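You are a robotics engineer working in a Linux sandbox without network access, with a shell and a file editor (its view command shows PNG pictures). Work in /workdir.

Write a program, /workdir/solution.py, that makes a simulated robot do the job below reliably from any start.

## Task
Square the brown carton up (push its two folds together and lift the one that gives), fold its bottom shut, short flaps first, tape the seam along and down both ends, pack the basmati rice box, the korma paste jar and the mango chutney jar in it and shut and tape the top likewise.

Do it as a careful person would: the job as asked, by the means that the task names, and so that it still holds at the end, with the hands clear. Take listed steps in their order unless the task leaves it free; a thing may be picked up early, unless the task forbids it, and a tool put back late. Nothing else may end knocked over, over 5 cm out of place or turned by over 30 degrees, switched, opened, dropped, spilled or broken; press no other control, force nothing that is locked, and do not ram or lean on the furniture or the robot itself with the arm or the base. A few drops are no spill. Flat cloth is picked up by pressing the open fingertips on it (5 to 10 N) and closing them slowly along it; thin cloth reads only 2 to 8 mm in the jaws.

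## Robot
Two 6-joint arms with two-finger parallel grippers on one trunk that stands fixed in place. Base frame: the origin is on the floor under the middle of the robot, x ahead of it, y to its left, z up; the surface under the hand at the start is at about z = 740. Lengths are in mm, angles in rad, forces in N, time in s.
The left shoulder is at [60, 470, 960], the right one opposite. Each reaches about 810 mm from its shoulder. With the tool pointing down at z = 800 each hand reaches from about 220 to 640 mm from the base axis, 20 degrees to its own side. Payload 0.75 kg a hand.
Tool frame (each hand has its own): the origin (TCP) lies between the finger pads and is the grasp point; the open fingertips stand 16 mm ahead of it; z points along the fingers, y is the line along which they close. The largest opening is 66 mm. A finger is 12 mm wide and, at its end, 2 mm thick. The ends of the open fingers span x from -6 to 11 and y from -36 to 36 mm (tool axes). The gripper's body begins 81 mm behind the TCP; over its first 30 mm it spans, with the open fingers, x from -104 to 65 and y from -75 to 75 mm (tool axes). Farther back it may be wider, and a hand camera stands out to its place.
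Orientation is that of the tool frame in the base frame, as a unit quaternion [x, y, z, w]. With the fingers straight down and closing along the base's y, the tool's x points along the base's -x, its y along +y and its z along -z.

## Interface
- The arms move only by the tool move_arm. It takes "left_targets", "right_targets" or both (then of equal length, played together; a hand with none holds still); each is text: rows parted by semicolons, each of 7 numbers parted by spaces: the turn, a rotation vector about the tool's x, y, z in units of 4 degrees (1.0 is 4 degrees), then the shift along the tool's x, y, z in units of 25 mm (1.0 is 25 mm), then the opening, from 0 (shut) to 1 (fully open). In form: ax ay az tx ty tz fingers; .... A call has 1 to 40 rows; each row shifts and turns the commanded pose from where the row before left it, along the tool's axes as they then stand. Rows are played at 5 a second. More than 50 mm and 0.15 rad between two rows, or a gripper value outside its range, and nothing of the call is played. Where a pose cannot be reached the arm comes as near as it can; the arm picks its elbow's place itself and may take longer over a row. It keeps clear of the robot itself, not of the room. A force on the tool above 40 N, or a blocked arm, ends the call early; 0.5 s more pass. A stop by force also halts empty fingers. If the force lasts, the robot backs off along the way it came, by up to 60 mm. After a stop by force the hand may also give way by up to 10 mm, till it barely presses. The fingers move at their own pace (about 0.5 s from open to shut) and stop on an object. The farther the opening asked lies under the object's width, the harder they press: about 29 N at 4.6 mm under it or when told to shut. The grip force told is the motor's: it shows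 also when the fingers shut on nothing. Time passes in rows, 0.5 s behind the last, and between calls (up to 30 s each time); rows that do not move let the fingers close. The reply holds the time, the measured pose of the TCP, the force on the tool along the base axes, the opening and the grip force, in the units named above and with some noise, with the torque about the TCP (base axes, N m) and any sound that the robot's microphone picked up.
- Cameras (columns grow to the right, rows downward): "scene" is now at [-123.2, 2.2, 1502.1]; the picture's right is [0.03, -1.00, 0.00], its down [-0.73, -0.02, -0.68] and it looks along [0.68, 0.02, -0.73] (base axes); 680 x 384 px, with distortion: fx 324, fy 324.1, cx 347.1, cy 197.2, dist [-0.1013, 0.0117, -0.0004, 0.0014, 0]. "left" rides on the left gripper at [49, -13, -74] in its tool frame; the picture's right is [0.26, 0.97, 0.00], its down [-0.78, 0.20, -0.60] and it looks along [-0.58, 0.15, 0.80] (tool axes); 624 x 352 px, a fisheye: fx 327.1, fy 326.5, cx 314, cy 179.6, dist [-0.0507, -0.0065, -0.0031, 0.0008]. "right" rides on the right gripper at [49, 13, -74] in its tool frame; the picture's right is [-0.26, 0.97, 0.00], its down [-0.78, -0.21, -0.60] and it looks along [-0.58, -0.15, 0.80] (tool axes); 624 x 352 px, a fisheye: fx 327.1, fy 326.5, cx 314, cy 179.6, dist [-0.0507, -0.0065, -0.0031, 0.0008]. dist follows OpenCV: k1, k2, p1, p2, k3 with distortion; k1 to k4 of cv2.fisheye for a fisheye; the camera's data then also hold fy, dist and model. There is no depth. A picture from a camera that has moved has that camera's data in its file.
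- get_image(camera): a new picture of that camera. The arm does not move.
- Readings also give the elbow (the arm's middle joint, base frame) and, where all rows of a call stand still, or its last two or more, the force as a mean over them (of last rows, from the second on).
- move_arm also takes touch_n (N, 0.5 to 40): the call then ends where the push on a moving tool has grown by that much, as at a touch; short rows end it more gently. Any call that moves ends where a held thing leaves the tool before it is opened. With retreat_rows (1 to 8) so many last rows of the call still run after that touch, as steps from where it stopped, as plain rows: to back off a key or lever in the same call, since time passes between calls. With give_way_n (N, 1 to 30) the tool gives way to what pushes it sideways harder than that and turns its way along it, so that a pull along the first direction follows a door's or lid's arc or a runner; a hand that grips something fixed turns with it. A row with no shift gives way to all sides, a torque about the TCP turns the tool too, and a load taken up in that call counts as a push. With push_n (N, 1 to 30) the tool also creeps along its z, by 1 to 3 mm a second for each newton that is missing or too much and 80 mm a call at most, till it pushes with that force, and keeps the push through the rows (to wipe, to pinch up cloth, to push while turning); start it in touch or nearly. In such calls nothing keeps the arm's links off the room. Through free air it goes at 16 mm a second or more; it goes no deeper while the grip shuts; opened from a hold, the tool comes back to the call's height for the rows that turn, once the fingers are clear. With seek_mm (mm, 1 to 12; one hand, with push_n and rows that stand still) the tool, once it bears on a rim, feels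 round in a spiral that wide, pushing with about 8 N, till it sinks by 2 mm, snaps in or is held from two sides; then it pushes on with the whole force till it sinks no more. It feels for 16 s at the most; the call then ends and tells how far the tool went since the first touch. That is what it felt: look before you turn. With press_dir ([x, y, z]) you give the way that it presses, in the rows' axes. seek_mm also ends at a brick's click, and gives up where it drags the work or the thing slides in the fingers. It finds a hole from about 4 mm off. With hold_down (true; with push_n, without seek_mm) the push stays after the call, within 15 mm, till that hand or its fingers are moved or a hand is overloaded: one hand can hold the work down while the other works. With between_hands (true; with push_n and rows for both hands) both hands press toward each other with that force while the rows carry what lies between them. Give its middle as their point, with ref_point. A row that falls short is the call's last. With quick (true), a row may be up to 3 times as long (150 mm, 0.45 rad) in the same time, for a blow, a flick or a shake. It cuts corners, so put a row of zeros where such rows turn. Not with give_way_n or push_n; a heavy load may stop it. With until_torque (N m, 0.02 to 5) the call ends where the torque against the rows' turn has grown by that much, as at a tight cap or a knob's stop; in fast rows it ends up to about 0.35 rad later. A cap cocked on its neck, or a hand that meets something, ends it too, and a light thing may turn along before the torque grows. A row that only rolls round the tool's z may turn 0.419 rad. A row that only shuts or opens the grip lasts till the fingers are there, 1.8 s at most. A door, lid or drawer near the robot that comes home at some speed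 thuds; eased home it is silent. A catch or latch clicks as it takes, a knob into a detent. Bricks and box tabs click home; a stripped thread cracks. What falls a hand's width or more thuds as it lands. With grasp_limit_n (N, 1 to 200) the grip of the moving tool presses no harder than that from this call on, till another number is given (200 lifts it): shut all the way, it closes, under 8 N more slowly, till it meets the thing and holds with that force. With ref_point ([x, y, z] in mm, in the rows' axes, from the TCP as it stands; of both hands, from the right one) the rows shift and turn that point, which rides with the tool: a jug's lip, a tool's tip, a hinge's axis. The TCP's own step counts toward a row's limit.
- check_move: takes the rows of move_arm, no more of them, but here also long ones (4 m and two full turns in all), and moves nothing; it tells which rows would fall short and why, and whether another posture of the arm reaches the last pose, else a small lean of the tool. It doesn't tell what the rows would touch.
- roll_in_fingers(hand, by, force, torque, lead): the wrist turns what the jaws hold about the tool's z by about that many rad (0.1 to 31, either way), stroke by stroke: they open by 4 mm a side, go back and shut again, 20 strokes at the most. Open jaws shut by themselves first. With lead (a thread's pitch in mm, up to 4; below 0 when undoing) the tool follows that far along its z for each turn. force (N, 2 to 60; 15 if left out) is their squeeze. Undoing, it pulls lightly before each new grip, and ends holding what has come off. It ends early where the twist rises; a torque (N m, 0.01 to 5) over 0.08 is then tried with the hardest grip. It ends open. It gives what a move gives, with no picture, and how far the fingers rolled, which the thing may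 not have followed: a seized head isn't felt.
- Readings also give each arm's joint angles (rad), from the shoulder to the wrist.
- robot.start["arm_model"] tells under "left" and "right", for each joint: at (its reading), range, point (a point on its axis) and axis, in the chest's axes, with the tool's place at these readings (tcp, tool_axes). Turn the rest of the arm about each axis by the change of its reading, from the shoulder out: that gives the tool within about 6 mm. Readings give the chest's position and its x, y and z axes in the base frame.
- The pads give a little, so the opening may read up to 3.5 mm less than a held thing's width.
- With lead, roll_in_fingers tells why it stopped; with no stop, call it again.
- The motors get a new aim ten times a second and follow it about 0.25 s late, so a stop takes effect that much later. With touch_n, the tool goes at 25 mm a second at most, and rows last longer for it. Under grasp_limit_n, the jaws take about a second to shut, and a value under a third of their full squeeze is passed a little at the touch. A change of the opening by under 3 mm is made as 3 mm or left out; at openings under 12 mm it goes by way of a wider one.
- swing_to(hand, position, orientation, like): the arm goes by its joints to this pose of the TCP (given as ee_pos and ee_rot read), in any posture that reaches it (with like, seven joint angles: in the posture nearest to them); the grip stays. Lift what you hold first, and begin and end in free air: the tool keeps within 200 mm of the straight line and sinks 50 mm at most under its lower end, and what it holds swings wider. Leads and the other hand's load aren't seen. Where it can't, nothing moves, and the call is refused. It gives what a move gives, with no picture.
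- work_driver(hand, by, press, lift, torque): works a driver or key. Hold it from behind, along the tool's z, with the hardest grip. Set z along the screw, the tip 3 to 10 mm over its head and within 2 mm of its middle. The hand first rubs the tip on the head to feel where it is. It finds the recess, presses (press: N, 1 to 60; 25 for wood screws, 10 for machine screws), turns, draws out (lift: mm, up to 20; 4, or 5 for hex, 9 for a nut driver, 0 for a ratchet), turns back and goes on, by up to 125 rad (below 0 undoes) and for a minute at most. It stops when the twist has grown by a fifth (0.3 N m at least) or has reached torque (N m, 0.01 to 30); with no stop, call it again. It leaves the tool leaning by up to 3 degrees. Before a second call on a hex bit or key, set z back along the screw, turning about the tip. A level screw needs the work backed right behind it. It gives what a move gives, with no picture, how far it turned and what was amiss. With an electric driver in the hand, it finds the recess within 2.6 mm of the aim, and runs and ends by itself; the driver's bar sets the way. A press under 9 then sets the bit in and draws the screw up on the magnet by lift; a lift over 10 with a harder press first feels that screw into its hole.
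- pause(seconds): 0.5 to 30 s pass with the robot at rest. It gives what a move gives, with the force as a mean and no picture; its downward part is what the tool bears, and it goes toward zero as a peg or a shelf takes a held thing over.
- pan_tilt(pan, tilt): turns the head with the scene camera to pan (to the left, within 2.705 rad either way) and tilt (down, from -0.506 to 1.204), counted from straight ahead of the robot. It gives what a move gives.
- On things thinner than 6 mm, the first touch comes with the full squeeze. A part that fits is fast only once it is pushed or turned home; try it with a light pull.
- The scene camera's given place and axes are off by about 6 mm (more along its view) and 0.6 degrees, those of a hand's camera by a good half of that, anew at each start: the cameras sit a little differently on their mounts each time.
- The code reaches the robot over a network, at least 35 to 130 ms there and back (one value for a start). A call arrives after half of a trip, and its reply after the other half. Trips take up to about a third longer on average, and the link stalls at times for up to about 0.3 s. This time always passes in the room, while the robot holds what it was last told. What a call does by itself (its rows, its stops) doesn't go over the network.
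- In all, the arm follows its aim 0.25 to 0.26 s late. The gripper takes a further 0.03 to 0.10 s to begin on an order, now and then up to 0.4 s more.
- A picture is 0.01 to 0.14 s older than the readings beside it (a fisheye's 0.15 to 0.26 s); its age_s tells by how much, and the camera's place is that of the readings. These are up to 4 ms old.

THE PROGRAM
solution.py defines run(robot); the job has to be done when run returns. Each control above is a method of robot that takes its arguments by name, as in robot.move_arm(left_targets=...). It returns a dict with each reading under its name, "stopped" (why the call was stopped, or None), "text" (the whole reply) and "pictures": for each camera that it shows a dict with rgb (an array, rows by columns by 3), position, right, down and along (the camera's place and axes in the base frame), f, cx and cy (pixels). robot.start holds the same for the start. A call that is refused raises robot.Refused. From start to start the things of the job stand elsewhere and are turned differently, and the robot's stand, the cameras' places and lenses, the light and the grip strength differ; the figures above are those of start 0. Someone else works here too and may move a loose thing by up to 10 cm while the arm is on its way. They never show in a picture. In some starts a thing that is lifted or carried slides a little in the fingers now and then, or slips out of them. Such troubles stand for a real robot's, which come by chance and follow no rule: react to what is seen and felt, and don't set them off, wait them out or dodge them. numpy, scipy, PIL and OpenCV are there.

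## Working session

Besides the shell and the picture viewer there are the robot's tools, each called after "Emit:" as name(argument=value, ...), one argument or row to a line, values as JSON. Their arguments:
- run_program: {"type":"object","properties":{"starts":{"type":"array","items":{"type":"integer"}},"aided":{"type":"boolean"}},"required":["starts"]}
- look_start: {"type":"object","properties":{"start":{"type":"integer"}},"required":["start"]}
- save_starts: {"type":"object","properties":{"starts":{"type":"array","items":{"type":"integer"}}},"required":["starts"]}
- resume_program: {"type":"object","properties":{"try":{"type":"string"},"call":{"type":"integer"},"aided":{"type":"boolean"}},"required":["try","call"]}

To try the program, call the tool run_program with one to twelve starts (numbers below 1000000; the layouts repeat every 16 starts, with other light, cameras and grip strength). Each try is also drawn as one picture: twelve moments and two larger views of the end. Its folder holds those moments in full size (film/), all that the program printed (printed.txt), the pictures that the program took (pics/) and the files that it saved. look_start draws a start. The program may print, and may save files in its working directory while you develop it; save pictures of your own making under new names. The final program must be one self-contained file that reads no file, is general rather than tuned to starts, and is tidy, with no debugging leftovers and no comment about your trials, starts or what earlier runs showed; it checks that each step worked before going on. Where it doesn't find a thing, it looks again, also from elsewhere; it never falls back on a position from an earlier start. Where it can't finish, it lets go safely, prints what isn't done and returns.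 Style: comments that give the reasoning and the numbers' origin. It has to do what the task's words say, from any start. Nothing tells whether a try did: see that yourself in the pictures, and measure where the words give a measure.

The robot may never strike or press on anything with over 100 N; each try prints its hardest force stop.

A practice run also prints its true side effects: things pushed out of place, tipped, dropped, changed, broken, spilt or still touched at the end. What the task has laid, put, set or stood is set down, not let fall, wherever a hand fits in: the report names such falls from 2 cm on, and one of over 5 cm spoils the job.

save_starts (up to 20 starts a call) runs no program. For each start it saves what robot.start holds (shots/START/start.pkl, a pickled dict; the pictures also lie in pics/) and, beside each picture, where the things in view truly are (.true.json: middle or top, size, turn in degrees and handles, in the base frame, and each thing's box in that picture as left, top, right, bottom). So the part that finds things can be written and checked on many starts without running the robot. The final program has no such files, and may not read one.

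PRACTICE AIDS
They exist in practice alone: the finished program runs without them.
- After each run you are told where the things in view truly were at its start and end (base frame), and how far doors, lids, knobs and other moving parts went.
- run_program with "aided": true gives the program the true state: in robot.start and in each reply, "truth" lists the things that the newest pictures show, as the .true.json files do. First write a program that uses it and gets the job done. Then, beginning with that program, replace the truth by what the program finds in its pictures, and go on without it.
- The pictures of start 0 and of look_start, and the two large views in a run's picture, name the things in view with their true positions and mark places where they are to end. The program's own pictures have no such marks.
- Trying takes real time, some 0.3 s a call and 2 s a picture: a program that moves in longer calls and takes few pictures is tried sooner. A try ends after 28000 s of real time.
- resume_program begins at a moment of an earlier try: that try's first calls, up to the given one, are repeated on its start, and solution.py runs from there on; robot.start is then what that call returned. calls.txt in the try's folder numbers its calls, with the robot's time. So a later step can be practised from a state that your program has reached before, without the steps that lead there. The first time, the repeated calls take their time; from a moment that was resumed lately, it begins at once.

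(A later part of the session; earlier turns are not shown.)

```bash
cd /workdir && cat src/a_head.py src/b_arms.py src/c_model.py
```

```text
"""Squares the brown carton, shuts and tapes its bottom, packs it, and shuts and tapes its top.

Lengths are in mm and angles in degrees, in the robot's base frame.
"""
from collections import Counter, namedtuple
from contextlib import suppress

import cv2
import numpy as np
from scipy import ndimage, spatial
from scipy.spatial.transform import Rotation

X, Y, Z = np.eye(3)
HANDS = ("left", "right")
SIDE = {"left": 1, "right": -1}
TABLE = 740.0


class Setback(Exception):
    """A step did not go as planned; the job lets go, looks again and goes on from what it sees."""


class Slip(Setback):
    """Something that the jaws held has left them."""


class GiveUp(Exception):
    """The job cannot be carried on."""


# ------------------------------------------------------------------------------------------------
# Geometry
# ------------------------------------------------------------------------------------------------

def vec(*numbers):
    return np.array(numbers, float)


def norm(v):
    return float(np.linalg.norm(v))


def unit(v):
    return np.asarray(v, float) / np.linalg.norm(v)


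def level(v):
    return vec(v[0], v[1], 0)


def sin(degrees):
    return np.sin(np.radians(degrees))


def cos(degrees):
    return np.cos(np.radians(degrees))


def heading(degrees):
    return vec(cos(degrees), sin(degrees), 0)


def bearing(v):
    return float(np.degrees(np.arctan2(v[1], v[0])))


def wrap(degrees, period=360):
    return (degrees + period / 2) % period - period / 2


def turn(axis, degrees):
    return Rotation.from_rotvec(unit(axis) * np.radians(degrees)).as_matrix()


def angle_between(first, second):
    return float(np.degrees(Rotation.from_matrix(first.T @ second).magnitude()))


def tool_axes(fingers, jaws):
    """The tool's axes with its fingers along one direction, closing as nearly as may be along another."""
    z = unit(fingers)
    y = unit(jaws - z * (jaws @ z))
    return np.column_stack([np.cross(y, z), y, z])


class Frame:
    """A place on the table. w points along the bearing psi and u a quarter turn to the left of it.

    For the carton, u runs along its long walls toward the left hand's end, w away from the robot.
    """

    def __init__(self, centre, psi):
        self.c, self.psi = level(centre), float(psi)
        self.w, self.u = heading(psi), heading(psi + 90)

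    def at(self, u, w, z):
        return self.c + u * self.u + w * self.w + z * Z

    def local(self, point):
        d = point - self.c
        return vec(d @ self.u, d @ self.w, d[2])

    def near(self, other, mm, degrees):
        return norm(self.c - other.c) <= mm and abs(wrap(self.psi - other.psi)) <= degrees


# ------------------------------------------------------------------------------------------------
# The arms
# ------------------------------------------------------------------------------------------------

# Sizes from robot.start["arm_model"]. The upper arm is cranked by 60 mm over its 300 mm.
SHOULDER = {h: vec(60, 470 * SIDE[h], 960) for h in HANDS}
UPPER_ARM, FOREARM, WRIST_TO_TCP = 305.9, 300.0, 199.7
CRANK = np.degrees(np.arctan2(60, 300))
JOINT_LOW = vec(-172, -102, 4, -172, -103, -173)
JOINT_HIGH = vec(172, 69.5, 176, 172, 124, 173)
# From shoulder to wrist. A straighter arm magnifies its joints' friction till the robot stops it for force.
STRETCH, FULL_STRETCH = 575, 597
TIP = 16             # the fingertips stand this far ahead of the TCP
OPENING = 66
DOWN = tool_axes(-Z, Y)


class Pose(namedtuple("Pose", "p axes grip", defaults=[None])):
    """The TCP's place, the tool's axes and the opening (0 to 1; None leaves it as it is)."""

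    def shifted(self, step):
        return self._replace(p=self.p + step)

    def turned(self, axis, degrees, pivot=np.zeros(3)):
        """Turned about a point that is given in the tool's axes."""
        axes = turn(axis, degrees) @ self.axes
        return Pose(self.p + (self.axes - axes) @ pivot, axes, self.grip)

    def gripping(self, grip):
        return self._replace(grip=grip)


# Straight ahead of each shoulder the arms hide nothing of the work from the head's camera.
HOME = {h: Pose(vec(300, 470 * SIDE[h], 1060), DOWN) for h in HANDS}


def stretch(hand, pose):
    return norm(pose.p - WRIST_TO_TCP * pose.axes[:, 2] - SHOULDER[hand])


def joints_for(hand, pose, limit=FULL_STRETCH):
    """Waist, shoulder, elbow, roll, pitch and twist for a pose, with the elbow up; None if too far."""
    d = pose.p - WRIST_TO_TCP * pose.axes[:, 2] - SHOULDER[hand]
    length = norm(d)
    if length > limit:
        return None
    ahead = unit(level(d))
    side = np.cross(Z, ahead)
    rise = np.arctan2(d[2], d @ ahead) + np.arccos(
        min(1, (UPPER_ARM ** 2 + length ** 2 - FOREARM ** 2) / (2 * UPPER_ARM * length)))
    fore = unit(d - UPPER_ARM * (ahead * np.cos(rise) + Z * np.sin(rise)))
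    shoulder = 90 - np.degrees(rise) - CRANK
    elbow = 90 - np.degrees(np.arctan2(fore[2], fore @ ahead)) - shoulder
    _, y, z = pose.axes.T
    up = np.cross(fore, side)
    roll = np.arctan2(z @ side, -(z @ up))
    hinge = side * np.cos(roll) + up * np.sin(roll)
    pitch = np.arccos(np.clip(fore @ z, -1, 1))
    twist = np.arctan2(np.cross(hinge, y) @ z, hinge @ y)
    return vec(bearing(ahead), shoulder, elbow, *np.degrees([roll, pitch, twist]))


def pose_for(hand, joints):
    waist, shoulder, elbow, roll, pitch, twist = joints
    ahead, side = heading(waist), heading(waist + 90)
    upper = ahead * sin(shoulder + CRANK) + Z * cos(shoulder + CRANK)
    fore = ahead * sin(shoulder + elbow) + Z * cos(shoulder + elbow)
    up = np.cross(fore, side)
    z = fore * cos(pitch) + (side * sin(roll) - up * cos(roll)) * sin(pitch)
    hinge = side * cos(roll) + up * sin(roll)
    y = hinge * cos(twist) + np.cross(z, hinge) * sin(twist)
    return Pose(SHOULDER[hand] + UPPER_ARM * upper + FOREARM * fore + WRIST_TO_TCP * z, tool_axes(z, y))


def bent(hand, pose, angles):
    """The pose that the arm takes when each of its joints turns by a further angle."""
    return pose_for(hand, joints_for(hand, pose, np.inf) + angles).gripping(pose.grip)


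def within_reach(hand, pose, axis=None, limit=STRETCH, pivot=np.zeros(3)):
    """The pose, leaned (about the given axis, else toward the shoulder) till the arm reaches it."""
    if axis is None:
        axis = np.cross(pose.axes[:, 2], SHOULDER[hand] - pose.p)
    for degrees in range(60):
        leaned = min((pose.turned(axis, sign * degrees, pivot) for sign in (1, -1)),
                     key=lambda option: stretch(hand, option))
        if stretch(hand, leaned) <= limit and joints_for(hand, leaned)[1] <= 66:
            return leaned
    raise Setback(f"the {hand} hand cannot reach {pose.p.round()}")


def either_way(hand, pose, twist):
    """The jaws grip alike after half a turn: the way round that leaves the last joint nearer to twist."""
    def miss(option):
        return abs(joints_for(hand, within_reach(hand, option))[5] - twist)
    return min((pose, pose._replace(axes=pose.axes @ turn(Z, 180))), key=miss)


def fingers_at(hand, tip, outward, lean, camera, grip=0):
    """Fingertips at a point, the wrist leaned outward, the hand's camera turned from there by so many degrees."""
    x = turn(Z, camera) @ outward
    axes = turn(np.cross(Z, outward), lean) @ tool_axes(-Z, np.cross(-Z, x))
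    return within_reach(hand, Pose(tip - TIP * axes[:, 2], axes, grip))


def overreach(hand, point, force):
    """How far beyond a point the soft arm must aim to push on it with a force (N).

    The waist gives about 0.75 degrees per N m and shoulder and elbow a third of that; along the
    arm only the wrist gives.
    """
    out = level(point - SHOULDER[hand])
    lever = out @ out / 1000
    ahead = unit(out)
    side = np.cross(Z, ahead)
    return (side * (force @ side) * (0.013 * lever + 0.3) + ahead * (force @ ahead) * 0.3
            + Z * force[2] * (0.0045 * lever + 0.2))


class Arms:
    """Moves the arms by absolute poses. The robot takes steps from its last aim, so that is kept here.

    Each joint truly stands some degrees from its reading. All poses outside this class are true ones.
    """

    def __init__(self, robot):
        self.robot, self.reply = robot, robot.start
        self.offsets = {h: np.zeros(6) for h in HANDS}
        self.aim = {h: self.measured(h).gripping(min(1, self.width(h) / OPENING)) for h in HANDS}

    def call(self, control, **arguments):
        try:
            reply = getattr(self.robot, control)(**arguments)
        except self.robot.Refused as refusal:
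            raise Setback(f"{control} was refused: {refusal}") from None
        if "left_ee_pos" in reply:
            self.reply = reply
        return reply

    def reading(self, hand):
        return Pose(vec(*self.reply[hand + "_ee_pos"]), Rotation.from_quat(self.reply[hand + "_ee_rot"]).as_matrix())

    def measured(self, hand):
        return bent(hand, self.reading(hand), self.offsets[hand])

    def as_read(self, hand, pose):
        return bent(hand, pose, -self.offsets[hand])

    def width(self, hand):
        return self.reply[hand + "_width"]

    def holds(self, hand):
        return self.aim[hand].grip == 0 and self.width(hand) > 1.5

    def force(self, hand):
        return vec(*self.reply[hand + "_contact_force"])

    def heard(self, sound):
        return sound in (self.reply.get("heard") or "")

    def play(self, paths, **options):
        """Plays a pose a row for each hand. A call that ends early is a setback."""
        for hand, path in paths.items():
            joints = [joints_for(hand, pose) for pose in path]
            if any(q is None or (q < JOINT_LOW).any() or (q > JOINT_HIGH).any() for q in joints):
                raise Setback(f"the {hand} arm cannot follow its way to {path[-1].p.round()}")
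        for first in range(0, max(map(len, paths.values())), 40):
            rows = {}
            for hand, path in paths.items():
                lines = []
                for pose in path[first:first + 40]:
                    pose = pose.gripping(self.aim[hand].grip if pose.grip is None else pose.grip)
                    start, end = self.as_read(hand, self.aim[hand]), self.as_read(hand, pose)
                    spin = np.degrees(Rotation.from_matrix(start.axes.T @ end.axes).as_rotvec()) / 4
                    shift = start.axes.T @ (end.p - start.p) / 25
                    lines.append(" ".join(f"{n:.4f}" for n in (*spin, *shift, pose.grip)))
                    self.aim[hand] = pose
                rows[hand + "_targets"] = ";".join(lines)
            reply = self.call("move_arm", **rows, **options)
            if reply["stopped"] or "out of reach" in reply["text"] or "clear of" in reply["text"]:
                for hand in paths:
                    self.aim[hand] = self.measured(hand).gripping(self.aim[hand].grip)
                why = reply["stopped"] or "an arm fell short of its way"
                raise Slip(why) if "left the tool" in why else Setback(why)

    def glide(self, ways, step=30, spin=6, rest=0, **options):
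        """Straight lines through each hand's pose or poses, the hands abreast, at most step mm and spin degrees a row."""
        ways = {h: [way] if isinstance(way, Pose) else way for h, way in ways.items()}
        paths = {h: [self.aim[h]] for h in ways}
        for goals in zip(*ways.values()):
            legs = [(paths[h][-1], goal) for h, goal in zip(ways, goals)]
            count = int(np.ceil(max(max(norm(b.p - a.p) / step, angle_between(a.axes, b.axes) / spin, 1)
                                    for a, b in legs)))
            for hand, (a, b) in zip(ways, legs):
                swing = Rotation.from_matrix(a.axes.T @ b.axes).as_rotvec()
                paths[hand] += [Pose(a.p + (b.p - a.p) * t, a.axes @ Rotation.from_rotvec(swing * t).as_matrix(), b.grip)
                                for t in np.arange(1, count + 1) / count]
        self.play({h: path[1:] + path[-1:] * rest for h, path in paths.items()}, **options)

    def shift(self, steps, **options):
        self.glide({h: self.aim[h].shifted(step) for h, step in steps.items()}, **options)

    def raised(self, hand, height):
        """The hand's aim, straight up to at least this height, leaned if the arm needs that."""
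        return within_reach(hand, self.aim[hand].shifted(Z * max(0, height - self.aim[hand].p[2])))

    def grip(self, openings):
        """Four still rows let the fingers get there."""
        self.glide({h: self.aim[h].gripping(opening) for h, opening in openings.items()}, rest=3)

    def let_go(self, openings):
        """Takes the sideways strain out of the arms first, or they would spring off and take a light thing along."""
        self.glide({h: [self.aim[h].shifted(level(self.measured(h).p - self.aim[h].p)).gripping(grip)
                        for grip in (self.aim[h].grip, opening)] for h, opening in openings.items()}, rest=3)

    def swing(self, goals, step=42, spin=7.5):
        """Through free air by the joints, which takes a long turn of the tool the way round that the wrist allows."""
        ends = {h: (joints_for(h, self.aim[h]), joints_for(h, goal)) for h, goal in goals.items()}
        if any(q is None for pair in ends.values() for q in pair):
            raise Setback("a pose is out of reach")
        count = 1
        while True:
            paths = {h: [pose_for(h, a + (b - a) * t).gripping(goals[h].grip) for t in np.linspace(0, 1, count + 1)]
                     for h, (a, b) in ends.items()}
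            if all(norm(b.p - a.p) < step and angle_between(a.axes, b.axes) < spin
                   for path in paths.values() for a, b in zip(path, path[1:])):
                return self.play({h: path[1:] for h, path in paths.items()})
            count += 1 + count // 6

    def put_at(self, hand, pose):
        """The robot's own joint move. Its aim is absolute, so it also mends ours after stops and pushes."""
        goal, sign = self.as_read(hand, pose), -SIDE[hand]
        waist, shoulder, elbow, roll, pitch, twist = np.radians(joints_for(hand, goal, np.inf))
        self.call("swing_to", hand=hand, position=goal.p.tolist(),
                  orientation=Rotation.from_matrix(goal.axes).as_quat().tolist(),
                  like=[float(q) for q in (sign * waist, shoulder, 0, elbow, sign * roll, pitch, sign * twist)])
        self.aim[hand] = pose.gripping(self.aim[hand].grip)

    def settle(self, points, weights=(1, 1, 0), within=5):
        """Weight and friction leave the tool off its aim: move the aim by the miss. Friction swallows less than 5 mm."""
        for _ in range(2):
            misses = {h: (point - self.measured(h).p) * weights for h, point in points.items()}
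            misses = {h: miss for h, miss in misses.items() if norm(miss) > within}
            if not misses:
                return
            self.shift(misses, step=8, rest=1)

    def set_down(self, heights, doubt=4):
        """Lowers hands, which should come to bear within doubt mm of those heights, till they stop following their aim."""
        self.shift({h: Z * min(0, z + 9 - self.measured(h).p[2]) for h, z in heights.items()}, step=8, rest=1)
        sinking = list(heights)
        free = {h: self.force(h)[2] for h in heights}
        for _ in range(11):
            before = {h: self.measured(h).p[2] for h in sinking}
            self.shift({h: -4 * Z for h in sinking}, rest=1)
            borne = {h: self.force(h)[2] - max(free[h], 4) for h in sinking}
            # Well above the table, a hand that stands still is more likely held by its joints' friction.
            sinking = [h for h in sinking if (borne[h] < 14 if before[h] > heights[h] + doubt
                                              else borne[h] < 5 and before[h] - self.measured(h).p[2] > 1.5)]
            if not sinking:
                return
        raise Setback(f"the {sinking[0]} hand does not come down where the table should be")

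    @staticmethod
    def aside(hand, pose, height):
        """A pose over the work and nearer to the hand's shoulder, where the tool can turn clear of the other hand."""
        p = pose.p + 110 * unit(level(SHOULDER[hand] - pose.p))
        return within_reach(hand, pose._replace(p=vec(p[0], p[1], max(p[2], height))))

    def come(self, goals, height):
        """From home to poses over the work, whose highest part the fingertips clear at the given height."""
        self.swing({h: self.aside(h, goal, height) for h, goal in goals.items()})
        self.glide({h: [within_reach(h, goal.shifted(Z * max(0, height - goal.p[2]))), goal]
                    for h, goal in goals.items()}, step=25, rest=1)

    def leave(self, hands, height):
        """Straight up to the given height, aside and home."""
        ways = {}
        for hand in hands:
            over = self.raised(hand, height)
            ways[hand] = [over, self.aside(hand, over, height)]
        self.glide(ways, step=20)
        for hand in hands:
            self.put_at(hand, HOME[hand])


# ------------------------------------------------------------------------------------------------
# The things of the job, as measured
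# ------------------------------------------------------------------------------------------------

HALF_LONG, HALF_SHORT, CARD = 110, 75, 3.5     # half the carton's inside, and the card's thickness
HALF_WALL, FLAP = 51, 76
SHORT_DROP = 4                                 # the short flaps hinge one card's thickness under the long ones
LYING, BOTTOM_UP, ON_SIDE, UPRIGHT = "lying", "bottom up", "on its side", "upright"
# Height of the upper long flaps' hinges: on its open top flaps, and on its shut bottom.
HINGE = {BOTTOM_UP: TABLE + 177, UPRIGHT: TABLE + 105}
SHUT = {BOTTOM_UP: (90,) * 4 + (0,) * 4, UPRIGHT: (90,) * 8}


class Carton(namedtuple("Carton", "stance frame shear flaps")):
    """Shear is the angle at the left fold: 2 when flat, 90 when square.

    Flaps are the bottom's left, right, front and back, then the top's: 0 in line with the wall,
    90 shut. The frame is at the middle of the lowest wall when lying, else at the carton's middle.
    """


Good = namedtuple("Good", "p yaw")
RICE, KORMA, MANGO = "rice box", "korma jar", "mango jar"
GOODS = (RICE, KORMA, MANGO)
RICE_HALF, JAR_RADIUS, LID_RADIUS, GOOD_TOP = (52.5, 23), 27, 22, TABLE + 66


def discs(name, middle, yaw):
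    """Middles of the jar-sized discs that cover a thing: the rice box counts as three in a row."""
    return [middle + along * heading(yaw) for along in ((-32, 0, 32) if name == RICE else (0,))]


# The tape gun lies on its side; in its frame, w runs from the handle toward the roller.
HANDLE_U, HANDLE_W, HANDLE_HALF, HANDLE_TOP = -17, (-156, -30), 11, TABLE + 44
ROLL = (10, 38)                                # (u, w) of the roll's axle
# The right hand holds the handle with its fingers leaned toward the roller, which is then here in the tool's axes.
GUN_LEAN = 45
ROLLER, ROLLER_AXLE, ROLLER_RADIUS = turn(Y, -GUN_LEAN) @ vec(186, 35, 12), turn(Y, -GUN_LEAN) @ Z, 13
SAG = 4                                        # the wrist gives so much under the gun, which is gripped as much askew
TWIST = 7                                      # of the gun in the jaws, pressed on a wall
TAPE_DOWN = 52                                 # the roller's way down each end; the tape reaches some 15 mm farther
```

```bash
cd /workdir && cat src/d2_things.py src/d3_carton.py src/d4_eyes.py
```

```text
# Colours as log(red / green) and log(green / blue), which shade leaves alone. Taken against the
# table's, they hardly depend on the light either. Each is given by its middle and its spread.
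GOLD = ((0.15, 0.55), (0.17, 0.33))
CHUTNEY = ((0.45, 0.22), (0.2, 0.27))
BLUE = ((-0.45, -0.95), (0.5, 0.5))
COOL = ((-0.4, -0.8), (0.6, 0.66))
RED = ((0.9, -0.05), (0.5, 0.3))
ORANGE = ((0.33, 0.6), (0.2, 0.35))


def tints(view):
    """Each pixel's colour against the table's, which is the commonest one in the picture's brighter part."""
    red, green, blue = np.moveaxis(np.log(blurred(view.rgb, 0.6) + 10), -1, 0)
    tint = np.dstack([red - green, green - blue])
    near = bright = tint[red >= np.percentile(red, 60)]
    for _ in range(3):
        misses = (abs(bright - np.median(near, 0)) / (0.1, 0.15)).max(-1)
        near = bright[misses <= max(1, misses.min())]
    return tint - np.median(near, 0)


def coloured(tint, colour):
    """1 where a picture has the colour, fading to 0 beyond the colour's spread."""
    middle, spread = colour
    return np.float32(np.clip(0.5 + 2 * (1 - np.linalg.norm((tint - middle) / spread, axis=-1)), 0, 1))


def lid_coloured(view, tint):
    """A lid is gold, but for patches that mirror a lamp: those are nearly white, and much brighter than the table."""
    gold, green = coloured(tint, GOLD), view.rgb[..., 1]
    glare = np.clip((green - np.maximum(205, 1.25 * blurred(green, 20))) / 15, 0, 1)
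    return np.maximum(gold, np.minimum(glare, 4 * blurred(gold, 4)))


def arc(radius, z, start=0, end=360, count=24, middle=(0, 0)):
    """Points (u, w, z) round a circle, counted from the direction w."""
    angles = start + (np.arange(count) + 0.5) * (end - start) / count
    return np.column_stack([middle[0] + radius * sin(angles), middle[1] + radius * cos(angles), np.full(count, z)])


def patch(us, ws, zs):
    return np.stack(np.meshgrid(us, ws, zs), -1).reshape(-1, 3)


def turned(points, places):
    """Points or directions (u, w, z) in the axes of each of some places, which are rows of x, y, psi and rise."""
    c, s, zero = cos(places[:, 2]), sin(places[:, 2]), np.zeros(len(places))
    return np.float32(points) @ np.float32([[-s, c, zero], [c, s, zero], [zero, zero, zero + 1]]).transpose(2, 0, 1)


def placed(points, places):
    return turned(points, places) + np.float32(places[:, None, (0, 1, 3)])


def shows(view, image, points, places):
    """For each place, the mean of an image over the points."""
    return view.sample(image, placed(points, places)).mean(-1)


def lattice(middle, halves, counts):
    axes = [np.linspace(-half, half, 2 * count + 1) if half else [0] for half, count in zip(halves, counts)]
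    return np.stack(np.meshgrid(*axes), -1).reshape(-1, len(halves)) + middle


def climb(score, options, halves, rounds=4):
    """The best of some rows of numbers, made better on ever finer lattices; gives its score, too."""
    for k in range(rounds + 1):
        scores = score(options)
        best = options[scores.argmax()]
        options = lattice(best, np.array(halves) / 2 ** k, [2] * len(best))
    return scores.max(), best


def jar_in(view, name, last=None):
    """A gold lid on a body of the jar's colour, with something else around it. Gives a score of up to 1, too.

    Where the jar was last seen or put, a poorer likeness will do.
    """
    tint = tints(view)
    gold, chutney, shiny = coloured(tint, GOLD), coloured(tint, CHUTNEY), lid_coloured(view, tint)
    body, either = (gold - chutney if name == KORMA else chutney - gold / 2), np.maximum(gold, chutney)
    lid = np.vstack([arc(19, GOOD_TOP, count=12), arc(10, GOOD_TOP, count=6)])
    front = np.vstack([arc(JAR_RADIUS, TABLE + z, 110, 250, 7) for z in (28, 40)])
    beside = np.vstack([arc(30, GOOD_TOP, -90, 90, 10), patch((-34, 34), 0, TABLE + vec(20, 32, 44))])

    def score(spots):
        away = np.degrees(np.arctan2(*(spots - view.eye[:2]).T[::-1]))
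        places = np.column_stack([spots, away, 0 * away])
        known = np.linalg.norm(spots - last.p[:2], axis=1) < 25 if last else 0
        return (0.55 * shows(view, shiny, lid, places) + 0.45 * shows(view, body, front, places)
                - 0.6 * shows(view, either, beside, places) + 0.22 * known)

    spots = lattice((480, 200), (300, 480), (60, 96))
    spots = spots[view.sample(blurred(shiny, 3), np.insert(spots, 2, GOOD_TOP, 1)) > 0.3]
    if not len(spots):
        return 0, None
    fit, spot = climb(score, spots, (4, 4), 2)
    return fit, Good(level(spot), 0)


def rice_in(view):
    """The only blue thing: a box with blue ends and a blue and white top. Gives a score of about 1, too."""
    tint = tints(view)
    blue, cool = coloured(tint, BLUE), coloured(tint, COOL)
    spots = np.insert(lattice((480, 200), (300, 480), (60, 96)), 2, TABLE + 45, 1)
    rough = spots[view.sample(blurred(blue, 12), spots).argmax()]
    if view.sample(blurred(blue, 12), rough[None])[0] < 0.04:
        return 0, None
    sight, (long, short) = rough - view.eye, RICE_HALF
    shares = np.linspace(-0.92, 0.92, 10)
    top, left, right = (patch(us, long * shares, GOOD_TOP) for us in (short * shares, short + vec(2, 7), -short - vec(2, 7)))
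    end = patch(short * shares, -long, np.interp(shares, (-1, 1), (TABLE, GOOD_TOP)))

    def score(places):
        # Behind the top is the table. The near end counts by how large it appears, compared with the top.
        askew = places[:, 2] - bearing(sight)
        behind = np.where(askew < 0, shows(view, cool, left, places), shows(view, cool, right, places))
        size = cos(askew) * norm(level(sight)) * (GOOD_TOP - TABLE) / (-2 * long * sight[2])
        return shows(view, cool, top, places) - behind / 2 + size * (shows(view, blue, end, places) - 0.5)

    fit, (x, y, yaw, _) = climb(score, lattice((*rough[:2], bearing(sight), 0), (60, 48, 90, 0), (10, 8, 9, 0)), (6, 6, 10, 0), 3)
    return fit, Good(vec(x, y, 0), yaw)


def top_in(view, name, good):
    """A lid or the box's top from close above. Its size tells its height, which comes as the result's z."""
    edges, tint = Edges(view), tints(view)
    image = blurred(coloured(tint, BLUE) if name == RICE else lid_coloured(view, tint), 2)
    if name == RICE:
        yaw, spin, tangents = good.yaw, 4, np.repeat([Y, X], (24, 24), 0)
        inner, line, outer = (np.vstack([patch((-short, short), np.linspace(-48, 48, 12), GOOD_TOP),
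                                         patch(np.linspace(-20, 20, 12), (-long, long), GOOD_TOP)])
                              for long, short in RICE_HALF + vec(-2, 0, 2)[:, None])
    else:
        # On its near side the lid is seen against the jar, so only the far side has a contrast in colour.
        yaw, spin, tangents = bearing(good.p - view.eye), 0, arc(1, 0, 90, 450, 48)
        line = arc(LID_RADIUS, GOOD_TOP, count=48)
        inner, outer = (arc(LID_RADIUS + more, GOOD_TOP, -110, 110) for more in (-2, 2))

    def score(places):
        return (shows(view, image, inner, places) - shows(view, image, outer, places)
                + edges.support(placed(line, places), turned(tangents, places), edges.coarse).mean(-1))

    fit, (x, y, yaw, rise) = climb(score, lattice((*good.p[:2], yaw, -2), (28, 28, 2 * spin, 14), (14, 14, 2, 2)),
                                   (2, 2, spin, 6))
    return fit, Good(vec(x, y, rise), yaw)


def gun_in(view):
    """The tape gun as it lies: a red hub in an orange roll, and a red handle. Gives a score of up to 1, too."""
    tint = tints(view)
    red, orange = coloured(tint, RED), coloured(tint, ORANGE)
    top = TABLE + 55

    def roll(places, middle=(0, 0)):
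        return (shows(view, red, arc(32, top, middle=middle), places) + shows(view, orange, arc(46, top, middle=middle), places)) / 2

    _, hub = climb(roll, lattice((480, -400, 0, 0), (300, 400, 0, 0), (40, 50, 0, 0)), (6, 6, 0, 0), 2)
    along = np.linspace(*HANDLE_W, 12)[1:-1]

    def whole(places):
        return (roll(places, ROLL) + shows(view, red, patch(HANDLE_U + vec(-6, 6), along, HANDLE_TOP - 8), places)
                - shows(view, red, patch(HANDLE_U + vec(-24, 24), along, HANDLE_TOP - 16), places)) / 2

    turns = [(*Frame(hub, psi).at(-ROLL[0], -ROLL[1], 0)[:2], psi, 0) for psi in range(-180, 180, 3)]
    fit, (x, y, psi, _) = climb(whole, np.array(turns), (3, 3, 2, 0), 2)
    return fit, Frame((x, y), psi)


def handle_in(view, gun):
    """The gun's frame from the outline of its red handle, seen from close above. Gives a score of up to 1, too."""
    red = blurred(coloured(tints(view), RED), 1.5)
    front = HANDLE_W[1]
    inner, outer = (np.vstack([patch(HANDLE_U + vec(-1, 1) * (HANDLE_HALF + more), np.linspace(front - 80, front - 6, 12), HANDLE_TOP - 3),
                               patch(HANDLE_U + np.linspace(-6, 6, 12), front + more, HANDLE_TOP - 3)]) for more in (-1.5, 1.5))
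    fit, (x, y, psi, _) = climb(lambda places: shows(view, red, inner, places) - shows(view, red, outer, places),
                                lattice((*gun.c[:2], gun.psi, 0), (44, 44, 16, 0), (22, 22, 8, 0)), (2, 2, 2, 6))
    return fit, Frame((x, y), psi)


def roller_in(view, axes, roller, along):
    """The held gun's roller: a small black end beside the foot of a band of tape. Gives a score of about 1, too.

    Between the flat pads the gun can slide along itself, by so many mm at most, and swing along the roller's axle.
    """
    tape = coloured(tints(view), ORANGE)
    dark = np.minimum(cv2.morphologyEx(np.log(view.rgb[..., 0] + 20), cv2.MORPH_BLACKHAT, np.ones((9, 9))), 1.2)
    band = np.linspace(-18, 18, 5)
    parts = ((dark, np.vstack([arc(7, 27, count=8), arc(3, 27, count=4)])), (-0.5 * dark, arc(12, 41, count=8)),
             (0.3 * tape, patch(0, (-6, 2, 8), band)), (-0.3 * tape, patch(0, (18, 22), band)))

    def score(shifts):
        return sum(view.sample(image, roller + points @ axes.T + (shifts @ axes.T[1:])[:, None]).mean(-1)
                   for image, points in parts) - ((shifts / (5 * along, 70)) ** 2).sum(1)

    fit, best = climb(score, lattice((0, 0), (along, 40), (along // 2, 20)), (2, 2), 2)
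    return fit, roller + best @ axes.T[1:]


def room_in(view, name, good):
    """A function that tells how far points on the table are from anything but bare pine and the given good."""
    step, (x0, y0) = 3, (120, -60)
    x, y = np.mgrid[x0:760:step, y0:640:step]
    table = np.dstack([x, y, np.full(x.shape, TABLE)])
    tint = view.sample(tints(view), table)
    bright = view.sample(np.log(blurred(view.rgb[..., 1], 0.6) + 10), table)
    # Wooden things have the table's colour, but unlike its grain, their edges also run away from the robot.
    edgy = abs(cv2.Sobel(blurred(bright, 1), cv2.CV_32F, 1, 0, scale=1 / 8))
    # Where the light is too much for the camera, pine looks pale, too.
    pale = (tint.sum(-1) < -0.3) & (view.sample(view.rgb[..., 0], table) < 245)
    taken = (tint.sum(-1) > 0.33) | pale | (edgy > 0.055) | (bright < np.median(bright) - 1)
    # The red candles stand in a holder of pine, which reaches some 25 mm beyond them.
    taken |= ndimage.binary_dilation(coloured(tint, RED) > 0.5, iterations=8)
    own = np.vstack([arc(JAR_RADIUS + 9, z) + middle for middle in discs(name, level(good.p), good.yaw) for z in (TABLE, GOOD_TOP)])
    hidden = cv2.convexHull(np.int32((view.onto(own, TABLE * Z, Z)[:, 1::-1] - (y0, x0)) / step))
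    taken = ndimage.binary_opening(cv2.fillConvexPoly(np.uint8(taken), hidden, 0), np.ones((2, 2)))
    # Knots in the wood are smaller than 400 square mm.
    labels, _ = ndimage.label(taken, np.ones((3, 3)))
    room = step * ndimage.distance_transform_edt(~taken | (np.bincount(labels.ravel())[labels] * step ** 2 < 400))
    return lambda points: read_off(room, (points[:, 1::-1] - (y0, x0)) / step)


def panels(carton):
    """Corners of the four walls and the eight flaps, in the carton's frame as (u, w, z). Each starts with its hinge."""
    to_back, to_top, height = {LYING: (Z, Y, CARD + HALF_SHORT * sin(carton.shear)),
                               BOTTOM_UP: (Y, -Z, FLAP + HALF_WALL), ON_SIDE: (-Z, -Y, HALF_SHORT + CARD),
                               UPRIGHT: (-Y, Z, HALF_WALL + CARD / 2)}[carton.stance]
    across = to_back * sin(carton.shear) - X * cos(carton.shear)
    to_left = X * sin(carton.shear) + to_back * cos(carton.shear)
    middle = (TABLE + height) * Z - (carton.stance == LYING) * HALF_SHORT * cos(carton.shear) * X
    sides = [(s * HALF_LONG * X, s * to_left, HALF_SHORT * across, HALF_WALL - SHORT_DROP) for s in (1, -1)]
    sides += [(s * HALF_SHORT * across, s * to_back, HALF_LONG * X, HALF_WALL) for s in (-1, 1)]

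    def panel(start, half, length):
        return [start - half, start + half, start + half + length, start - half + length]

    walls = [panel(middle + at + CARD * out - HALF_WALL * to_top, half + CARD * unit(half) * sin(carton.shear),
                   2 * HALF_WALL * to_top) for at, out, half, _ in sides]
    flaps = [panel(middle + at + CARD * (1 - abs(sin(angle)) / 2) * out + end * hinge * to_top, half,
                   FLAP * (end * to_top * cos(angle) - out * sin(angle)))
             for (at, out, half, hinge), end, angle in zip(sides * 2, [-1] * 4 + [1] * 4, carton.flaps)]
    return np.array(walls + flaps)


def outline(carton, eye, step=12):
    """Points on the carton's edges that the eye sees, in its frame, with their tangents and weights."""
    quads = panels(carton)
    lines = [(wall[i], wall[(i + 1) % 4], 1) for wall in quads[:2] for i in (1, 3)]
    for k, (flap, angle) in enumerate(zip(quads[4:], carton.flaps)):
        # A crease that is hardly bent hardly shows, and tape hides the edges of a shut long flap.
        lines.append((*quads[k % 4].reshape(2, 2, 3)[k // 4], np.clip(abs(angle) / 25, 0.1, 1)))
        if k % 4 < 2 or angle < 88:
            lines += [(flap[i], flap[(i + 1) % 4], 1) for i in (1, 2, 3)]
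    rows = []
    for a, b, weight in lines:
        count = round(norm(b - a) / step)
        t = (np.arange(count)[:, None] + 0.5) / count
        rows.append(np.hstack([a + t * (b - a), np.tile([*unit(b - a), weight], (count, 1))]))
    rows = np.vstack(rows)
    # A point is hidden if its line of sight passes through a panel, which is tested in the panel's own axes.
    own = np.stack([quads[:, 1] - quads[:, 0], quads[:, 3] - quads[:, 0]], 1)
    sizes = np.linalg.norm(own, axis=-1)
    own = own / sizes[..., None]
    own = np.concatenate([own, np.cross(own[:, :1], own[:, 1:])], 1)
    start = np.einsum("kij,nkj->nki", own, rows[:, None, :3] - quads[:, 0])
    sight = carton.frame.local(eye) - rows[:, :3]
    sight = np.einsum("kij,nj->nki", own, sight / np.linalg.norm(sight, axis=1, keepdims=True))
    way = -start[..., 2] / (sight[..., 2] + 1e-9)
    hit = (start + way[..., None] * sight)[..., :2]
    rows = rows[~((way > 4) & (hit > 2).all(-1) & (hit < sizes - 2).all(-1)).any(1)]
    return rows[:, :3], rows[:, 3:6], rows[:, 6]


def match(edges, carton, places, field, step=12):
    """How well the carton fits the picture at each of some places."""
    points, tangents, weights = outline(carton, edges.view.eye, step)
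    return edges.support(placed(points, places), turned(tangents, places), field) @ weights * step


def around(frame, mm, degrees, counts):
    return lattice((*frame.c[:2], frame.psi, 0), (mm, mm, degrees, 0), (counts[0], *counts, 0))


def refined(edges, carton, shears):
    """The best fit near a rough one, by ever finer grids; gives its score, too."""
    for mm, field in ((10, edges.coarse), (5, edges.fine), (2.5, edges.fine), (1.2, edges.fine)):
        options = []
        for shear in {np.clip(carton.shear + mm * k, *shears) for k in (-0.4, -0.2, 0, 0.2, 0.4)}:
            places = around(carton.frame, mm, 0.35 * mm, (2, 2))
            scores = match(edges, carton._replace(shear=shear), places, field)
            options.append((scores.max(), shear, places[scores.argmax()]))
        score, shear, (x, y, psi, _) = max(options, key=lambda option: option[0])
        carton = carton._replace(frame=Frame((x, y), psi), shear=shear)
    return score, carton


def fit_flaps(edges, carton, ranges):
    """Turns each flap within its range to where the picture fits best; a flap that doesn't show stays as expected."""
    place = around(carton.frame, 0, 0, (0, 0))
    for k, (least, most) in ranges.items():
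        angles = np.arange(least, most + 1, 4)
        options = [carton._replace(flaps=(*carton.flaps[:k], angle, *carton.flaps[k + 1:])) for angle in angles]
        scores = [match(edges, option, place, edges.fine, 8)[0] for option in options]
        carton = options[np.argmax(scores - np.minimum(abs(angles - carton.flaps[k]) / 2, 20))]
    return carton


def search(edges, guess, mm, degrees, shears):
    """The best fit within so many mm and degrees of the guess, its shear within a range; gives its score, too."""
    places = around(guess.frame, mm, degrees, (int(np.ceil(mm / 9)), int(np.ceil(degrees / 4))))
    found = []
    for shear in np.linspace(*shears, 1 + int(np.ptp(shears) / 5)):
        scores = match(edges, guess._replace(shear=shear), places, edges.coarse, 20)
        found += [(scores[i], shear, places[i]) for i in np.argsort(-scores)[:20]]
    starts = []
    for _, shear, (x, y, psi, _) in sorted(found, key=lambda option: -option[0]):
        frame = Frame((x, y), psi)
        if len(starts) < 4 and not any(frame.near(other.frame, 15, 6) and abs(shear - other.shear) < 8 for other in starts):
            starts.append(guess._replace(frame=frame, shear=shear))
    return max((refined(edges, start, shears) for start in starts), key=lambda option: option[0])


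def located(edges, guess, mm, degrees):
    """The carton near the guess, or within so many mm and degrees of it if it clearly fits better there."""
    if max(guess.flaps[:2]) > 50:
        shears = 90, 90
    elif guess.shear < 5:
        shears = 2, 2
    else:
        shears = max(2, guess.shear - 20), guess.shear + 20
    score, carton = search(edges, guess, 27, 8, shears)
    if mm:
        _, far = search(edges, guess, mm, degrees, shears if degrees > 30 else (carton.shear,) * 2)
        far_score, far = refined(edges, far, shears)
        if far_score > 1.1 * score + 15:
            return far_score, far
    return score, carton


def offset_in(view, carton):
    """How far from its known place a hand's camera sees the carton."""
    edges, known = Edges(view), (*carton.frame.c[:2], carton.frame.psi, 0)
    _, place = climb(lambda places: match(edges, carton, places, edges.coarse, 6),
                     lattice(known, (28, 28, 0, 12), (7, 7, 0, 2)), (3, 3, 2, 4), 2)
    return (place - known)[[0, 1, 3]]


def tape_down(view, carton, end):
    """How far the tape runs down an end wall (1: left, -1: right), as a strip more vivid than the card beside it."""
    w, depth = np.meshgrid(np.arange(-60, 61, 2), np.arange(14, 70, 2))
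    wall = carton.frame.at(end * (HALF_LONG + CARD), w[..., None], HINGE[carton.stance] - depth[..., None])
    vivid = view.sample(tints(view), wall).sum(-1)
    taped = (vivid > np.percentile(vivid, 30, axis=1, keepdims=True) + 0.13).sum(1) >= 15
    return 12 + 2 * int(np.cumprod(taped).sum()) if taped[0] else 0


def tape_along(view, carton):
    """The share of the seam that has tape on both its sides."""
    u, w = np.meshgrid(np.linspace(-100, 100, 41), (-4, 4), indexing="ij")
    seam = carton.frame.at(u[..., None], w[..., None], HINGE[carton.stance] + 2)
    return (view.sample(coloured(tints(view), ORANGE), seam).min(-1) > 0.4).mean()


class Eyes:
    """Takes the pictures and finds the things of the job in them."""

    def __init__(self, arms):
        self.arms, self.mounts = arms, {camera: np.zeros(6) for camera in CAMERAS}

    def shot(self, camera, scale=1):
        view = View(self.arms.call("get_image", camera=camera)["pictures"][camera], scale)
        return Shot(camera, view, self.arms.reading(camera) if camera in HANDS else None)

    def view(self, camera="scene", scale=1):
        shot = self.shot(camera, scale)
        shot.view.eye, shot.view.axes = true_camera(shot, self.arms.offsets, self.mounts)
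        return shot.view

    def calibrate(self, carton):
        """Hands and cameras are up to 20 mm and 6 degrees from where they are read; looks at the table take that out."""
        arms, shots = self.arms, [self.shot("scene")]
        # One hand comes in over the middle as the other goes out.
        for left, right in zip(LOOKS, LOOKS[::-1]):
            arms.swing({"left": pose_for("left", left).gripping(1), "right": pose_for("right", right * MIRROR).gripping(1)})
            arms.call("pause", seconds=0.5)
            shots += [self.shot(hand) for hand in HANDS]
        arms.offsets, self.mounts = calibration(shots, surface_with(carton.frame))
        for hand in HANDS:
            arms.put_at(hand, HOME[hand])

    def find(self, what, hand, detect, least, view=None):
        """Tries the head's camera, then the hand's own from four places, its picture shrunk to the head's scale."""
        score, found = detect(view or self.view())
        if score >= least:
            return found
        for x, y in ((300, 470), (420, 330), (300, 240), (360, 60)):
            self.arms.swing({hand: within_reach(hand, Pose(vec(x, y * SIDE[hand], 1060), DOWN, 1))})
            score, found = detect(self.view(hand, 0.5))
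            if score >= least:
                self.arms.put_at(hand, HOME[hand])
                return found
        raise Setback(f"the {what} is nowhere to be seen")

    def carton(self, expected, before, lost):
        """The carton after a step, which may have left it as before; with lost, it may be anywhere near."""
        ranges = {k: (int(min(pair)) - 16, min(int(max(pair)) + 16, 108 if k % 4 < 2 else 92))
                  for k, pair in enumerate(zip(expected.flaps, before.flaps)) if np.ptp(pair) > 15}

        def detect(view):
            edges, reach = Edges(view), (170, 44) if lost else (110, 16)
            score, carton = located(edges, expected, *reach)
            if before is not expected:
                other_score, other = located(edges, before, *reach)
                if other_score > 1.1 * score:
                    score, carton = other_score, other
            return score, fit_flaps(edges, carton, dict(reversed(ranges.items())))

        # The score is in mm of edge, each worth about 0.3: even the shut carton has more than 350.
        return self.find("carton", "right", detect, 270)

    def carton_by_hands(self, guess, mm=0):
        """The carton while the hands hide part of it."""
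        return located(Edges(self.view()), guess, mm, 12)[1]

    def carton_under_hand(self, hand, carton):
        """The hand's camera errs as the hand's readings do, so the frame that it sees is the right one for that hand."""
        return Frame(carton.frame.c + offset_in(self.view(hand, 0.3), carton), carton.frame.psi)

    def goods(self, names, last):
        view = self.view()
        return {name: self.find(name, "left", rice_in if name == RICE else lambda v: jar_in(v, name, last.get(name)), 0.5, view)
                for name in names}

    def good_under_hand(self, name, good):
        score, seen = top_in(self.view("left"), name, good)
        if score < (0.55 if name == RICE else 0.8):
            raise Setback(f"the {name} is not under the hand")
        return seen

    def room(self, name, good):
        return room_in(self.view(), name, good)

    def gun(self):
        return self.find("tape gun", "right", gun_in, 0.5)

    def gun_under_hand(self, gun):
        score, seen = handle_in(self.view("right"), gun)
        if score < 0.7:
            raise Setback("the tape gun is not under the hand")
        return seen

    def roller(self, guess, along):
        """The roller in the right tool's axes."""
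        view, hand = self.view(), self.arms.measured("right")
        lying = hand.axes @ turn(Y, -GUN_LEAN)
        score, seen = roller_in(view, lying[:, (1, 0, 2)] * (-1, 1, -1), hand.p + hand.axes @ guess, along)
        return hand.axes.T @ (seen - hand.p) if score > 0.55 else guess

    def tape_on(self, carton):
        """The share of the seam under tape, and its lengths down both ends; the right hand looks behind the carton."""
        view = self.view()
        if tape_along(view, carton) < 0.5:
            return 0, 0, 0
        pose = Pose(carton.frame.at(-205, -15, HINGE[carton.stance] + 60), turn(Z, carton.frame.psi + 90) @ DOWN, 1)
        self.arms.swing({"right": within_reach("right", pose)})
        behind = self.view("right", 0.3)
        behind.eye -= offset_in(behind, carton._replace(flaps=SHUT[carton.stance]))
        self.arms.put_at("right", HOME["right"])
        return tape_along(view, carton), tape_down(view, carton, 1), tape_down(behind, carton, -1)
```

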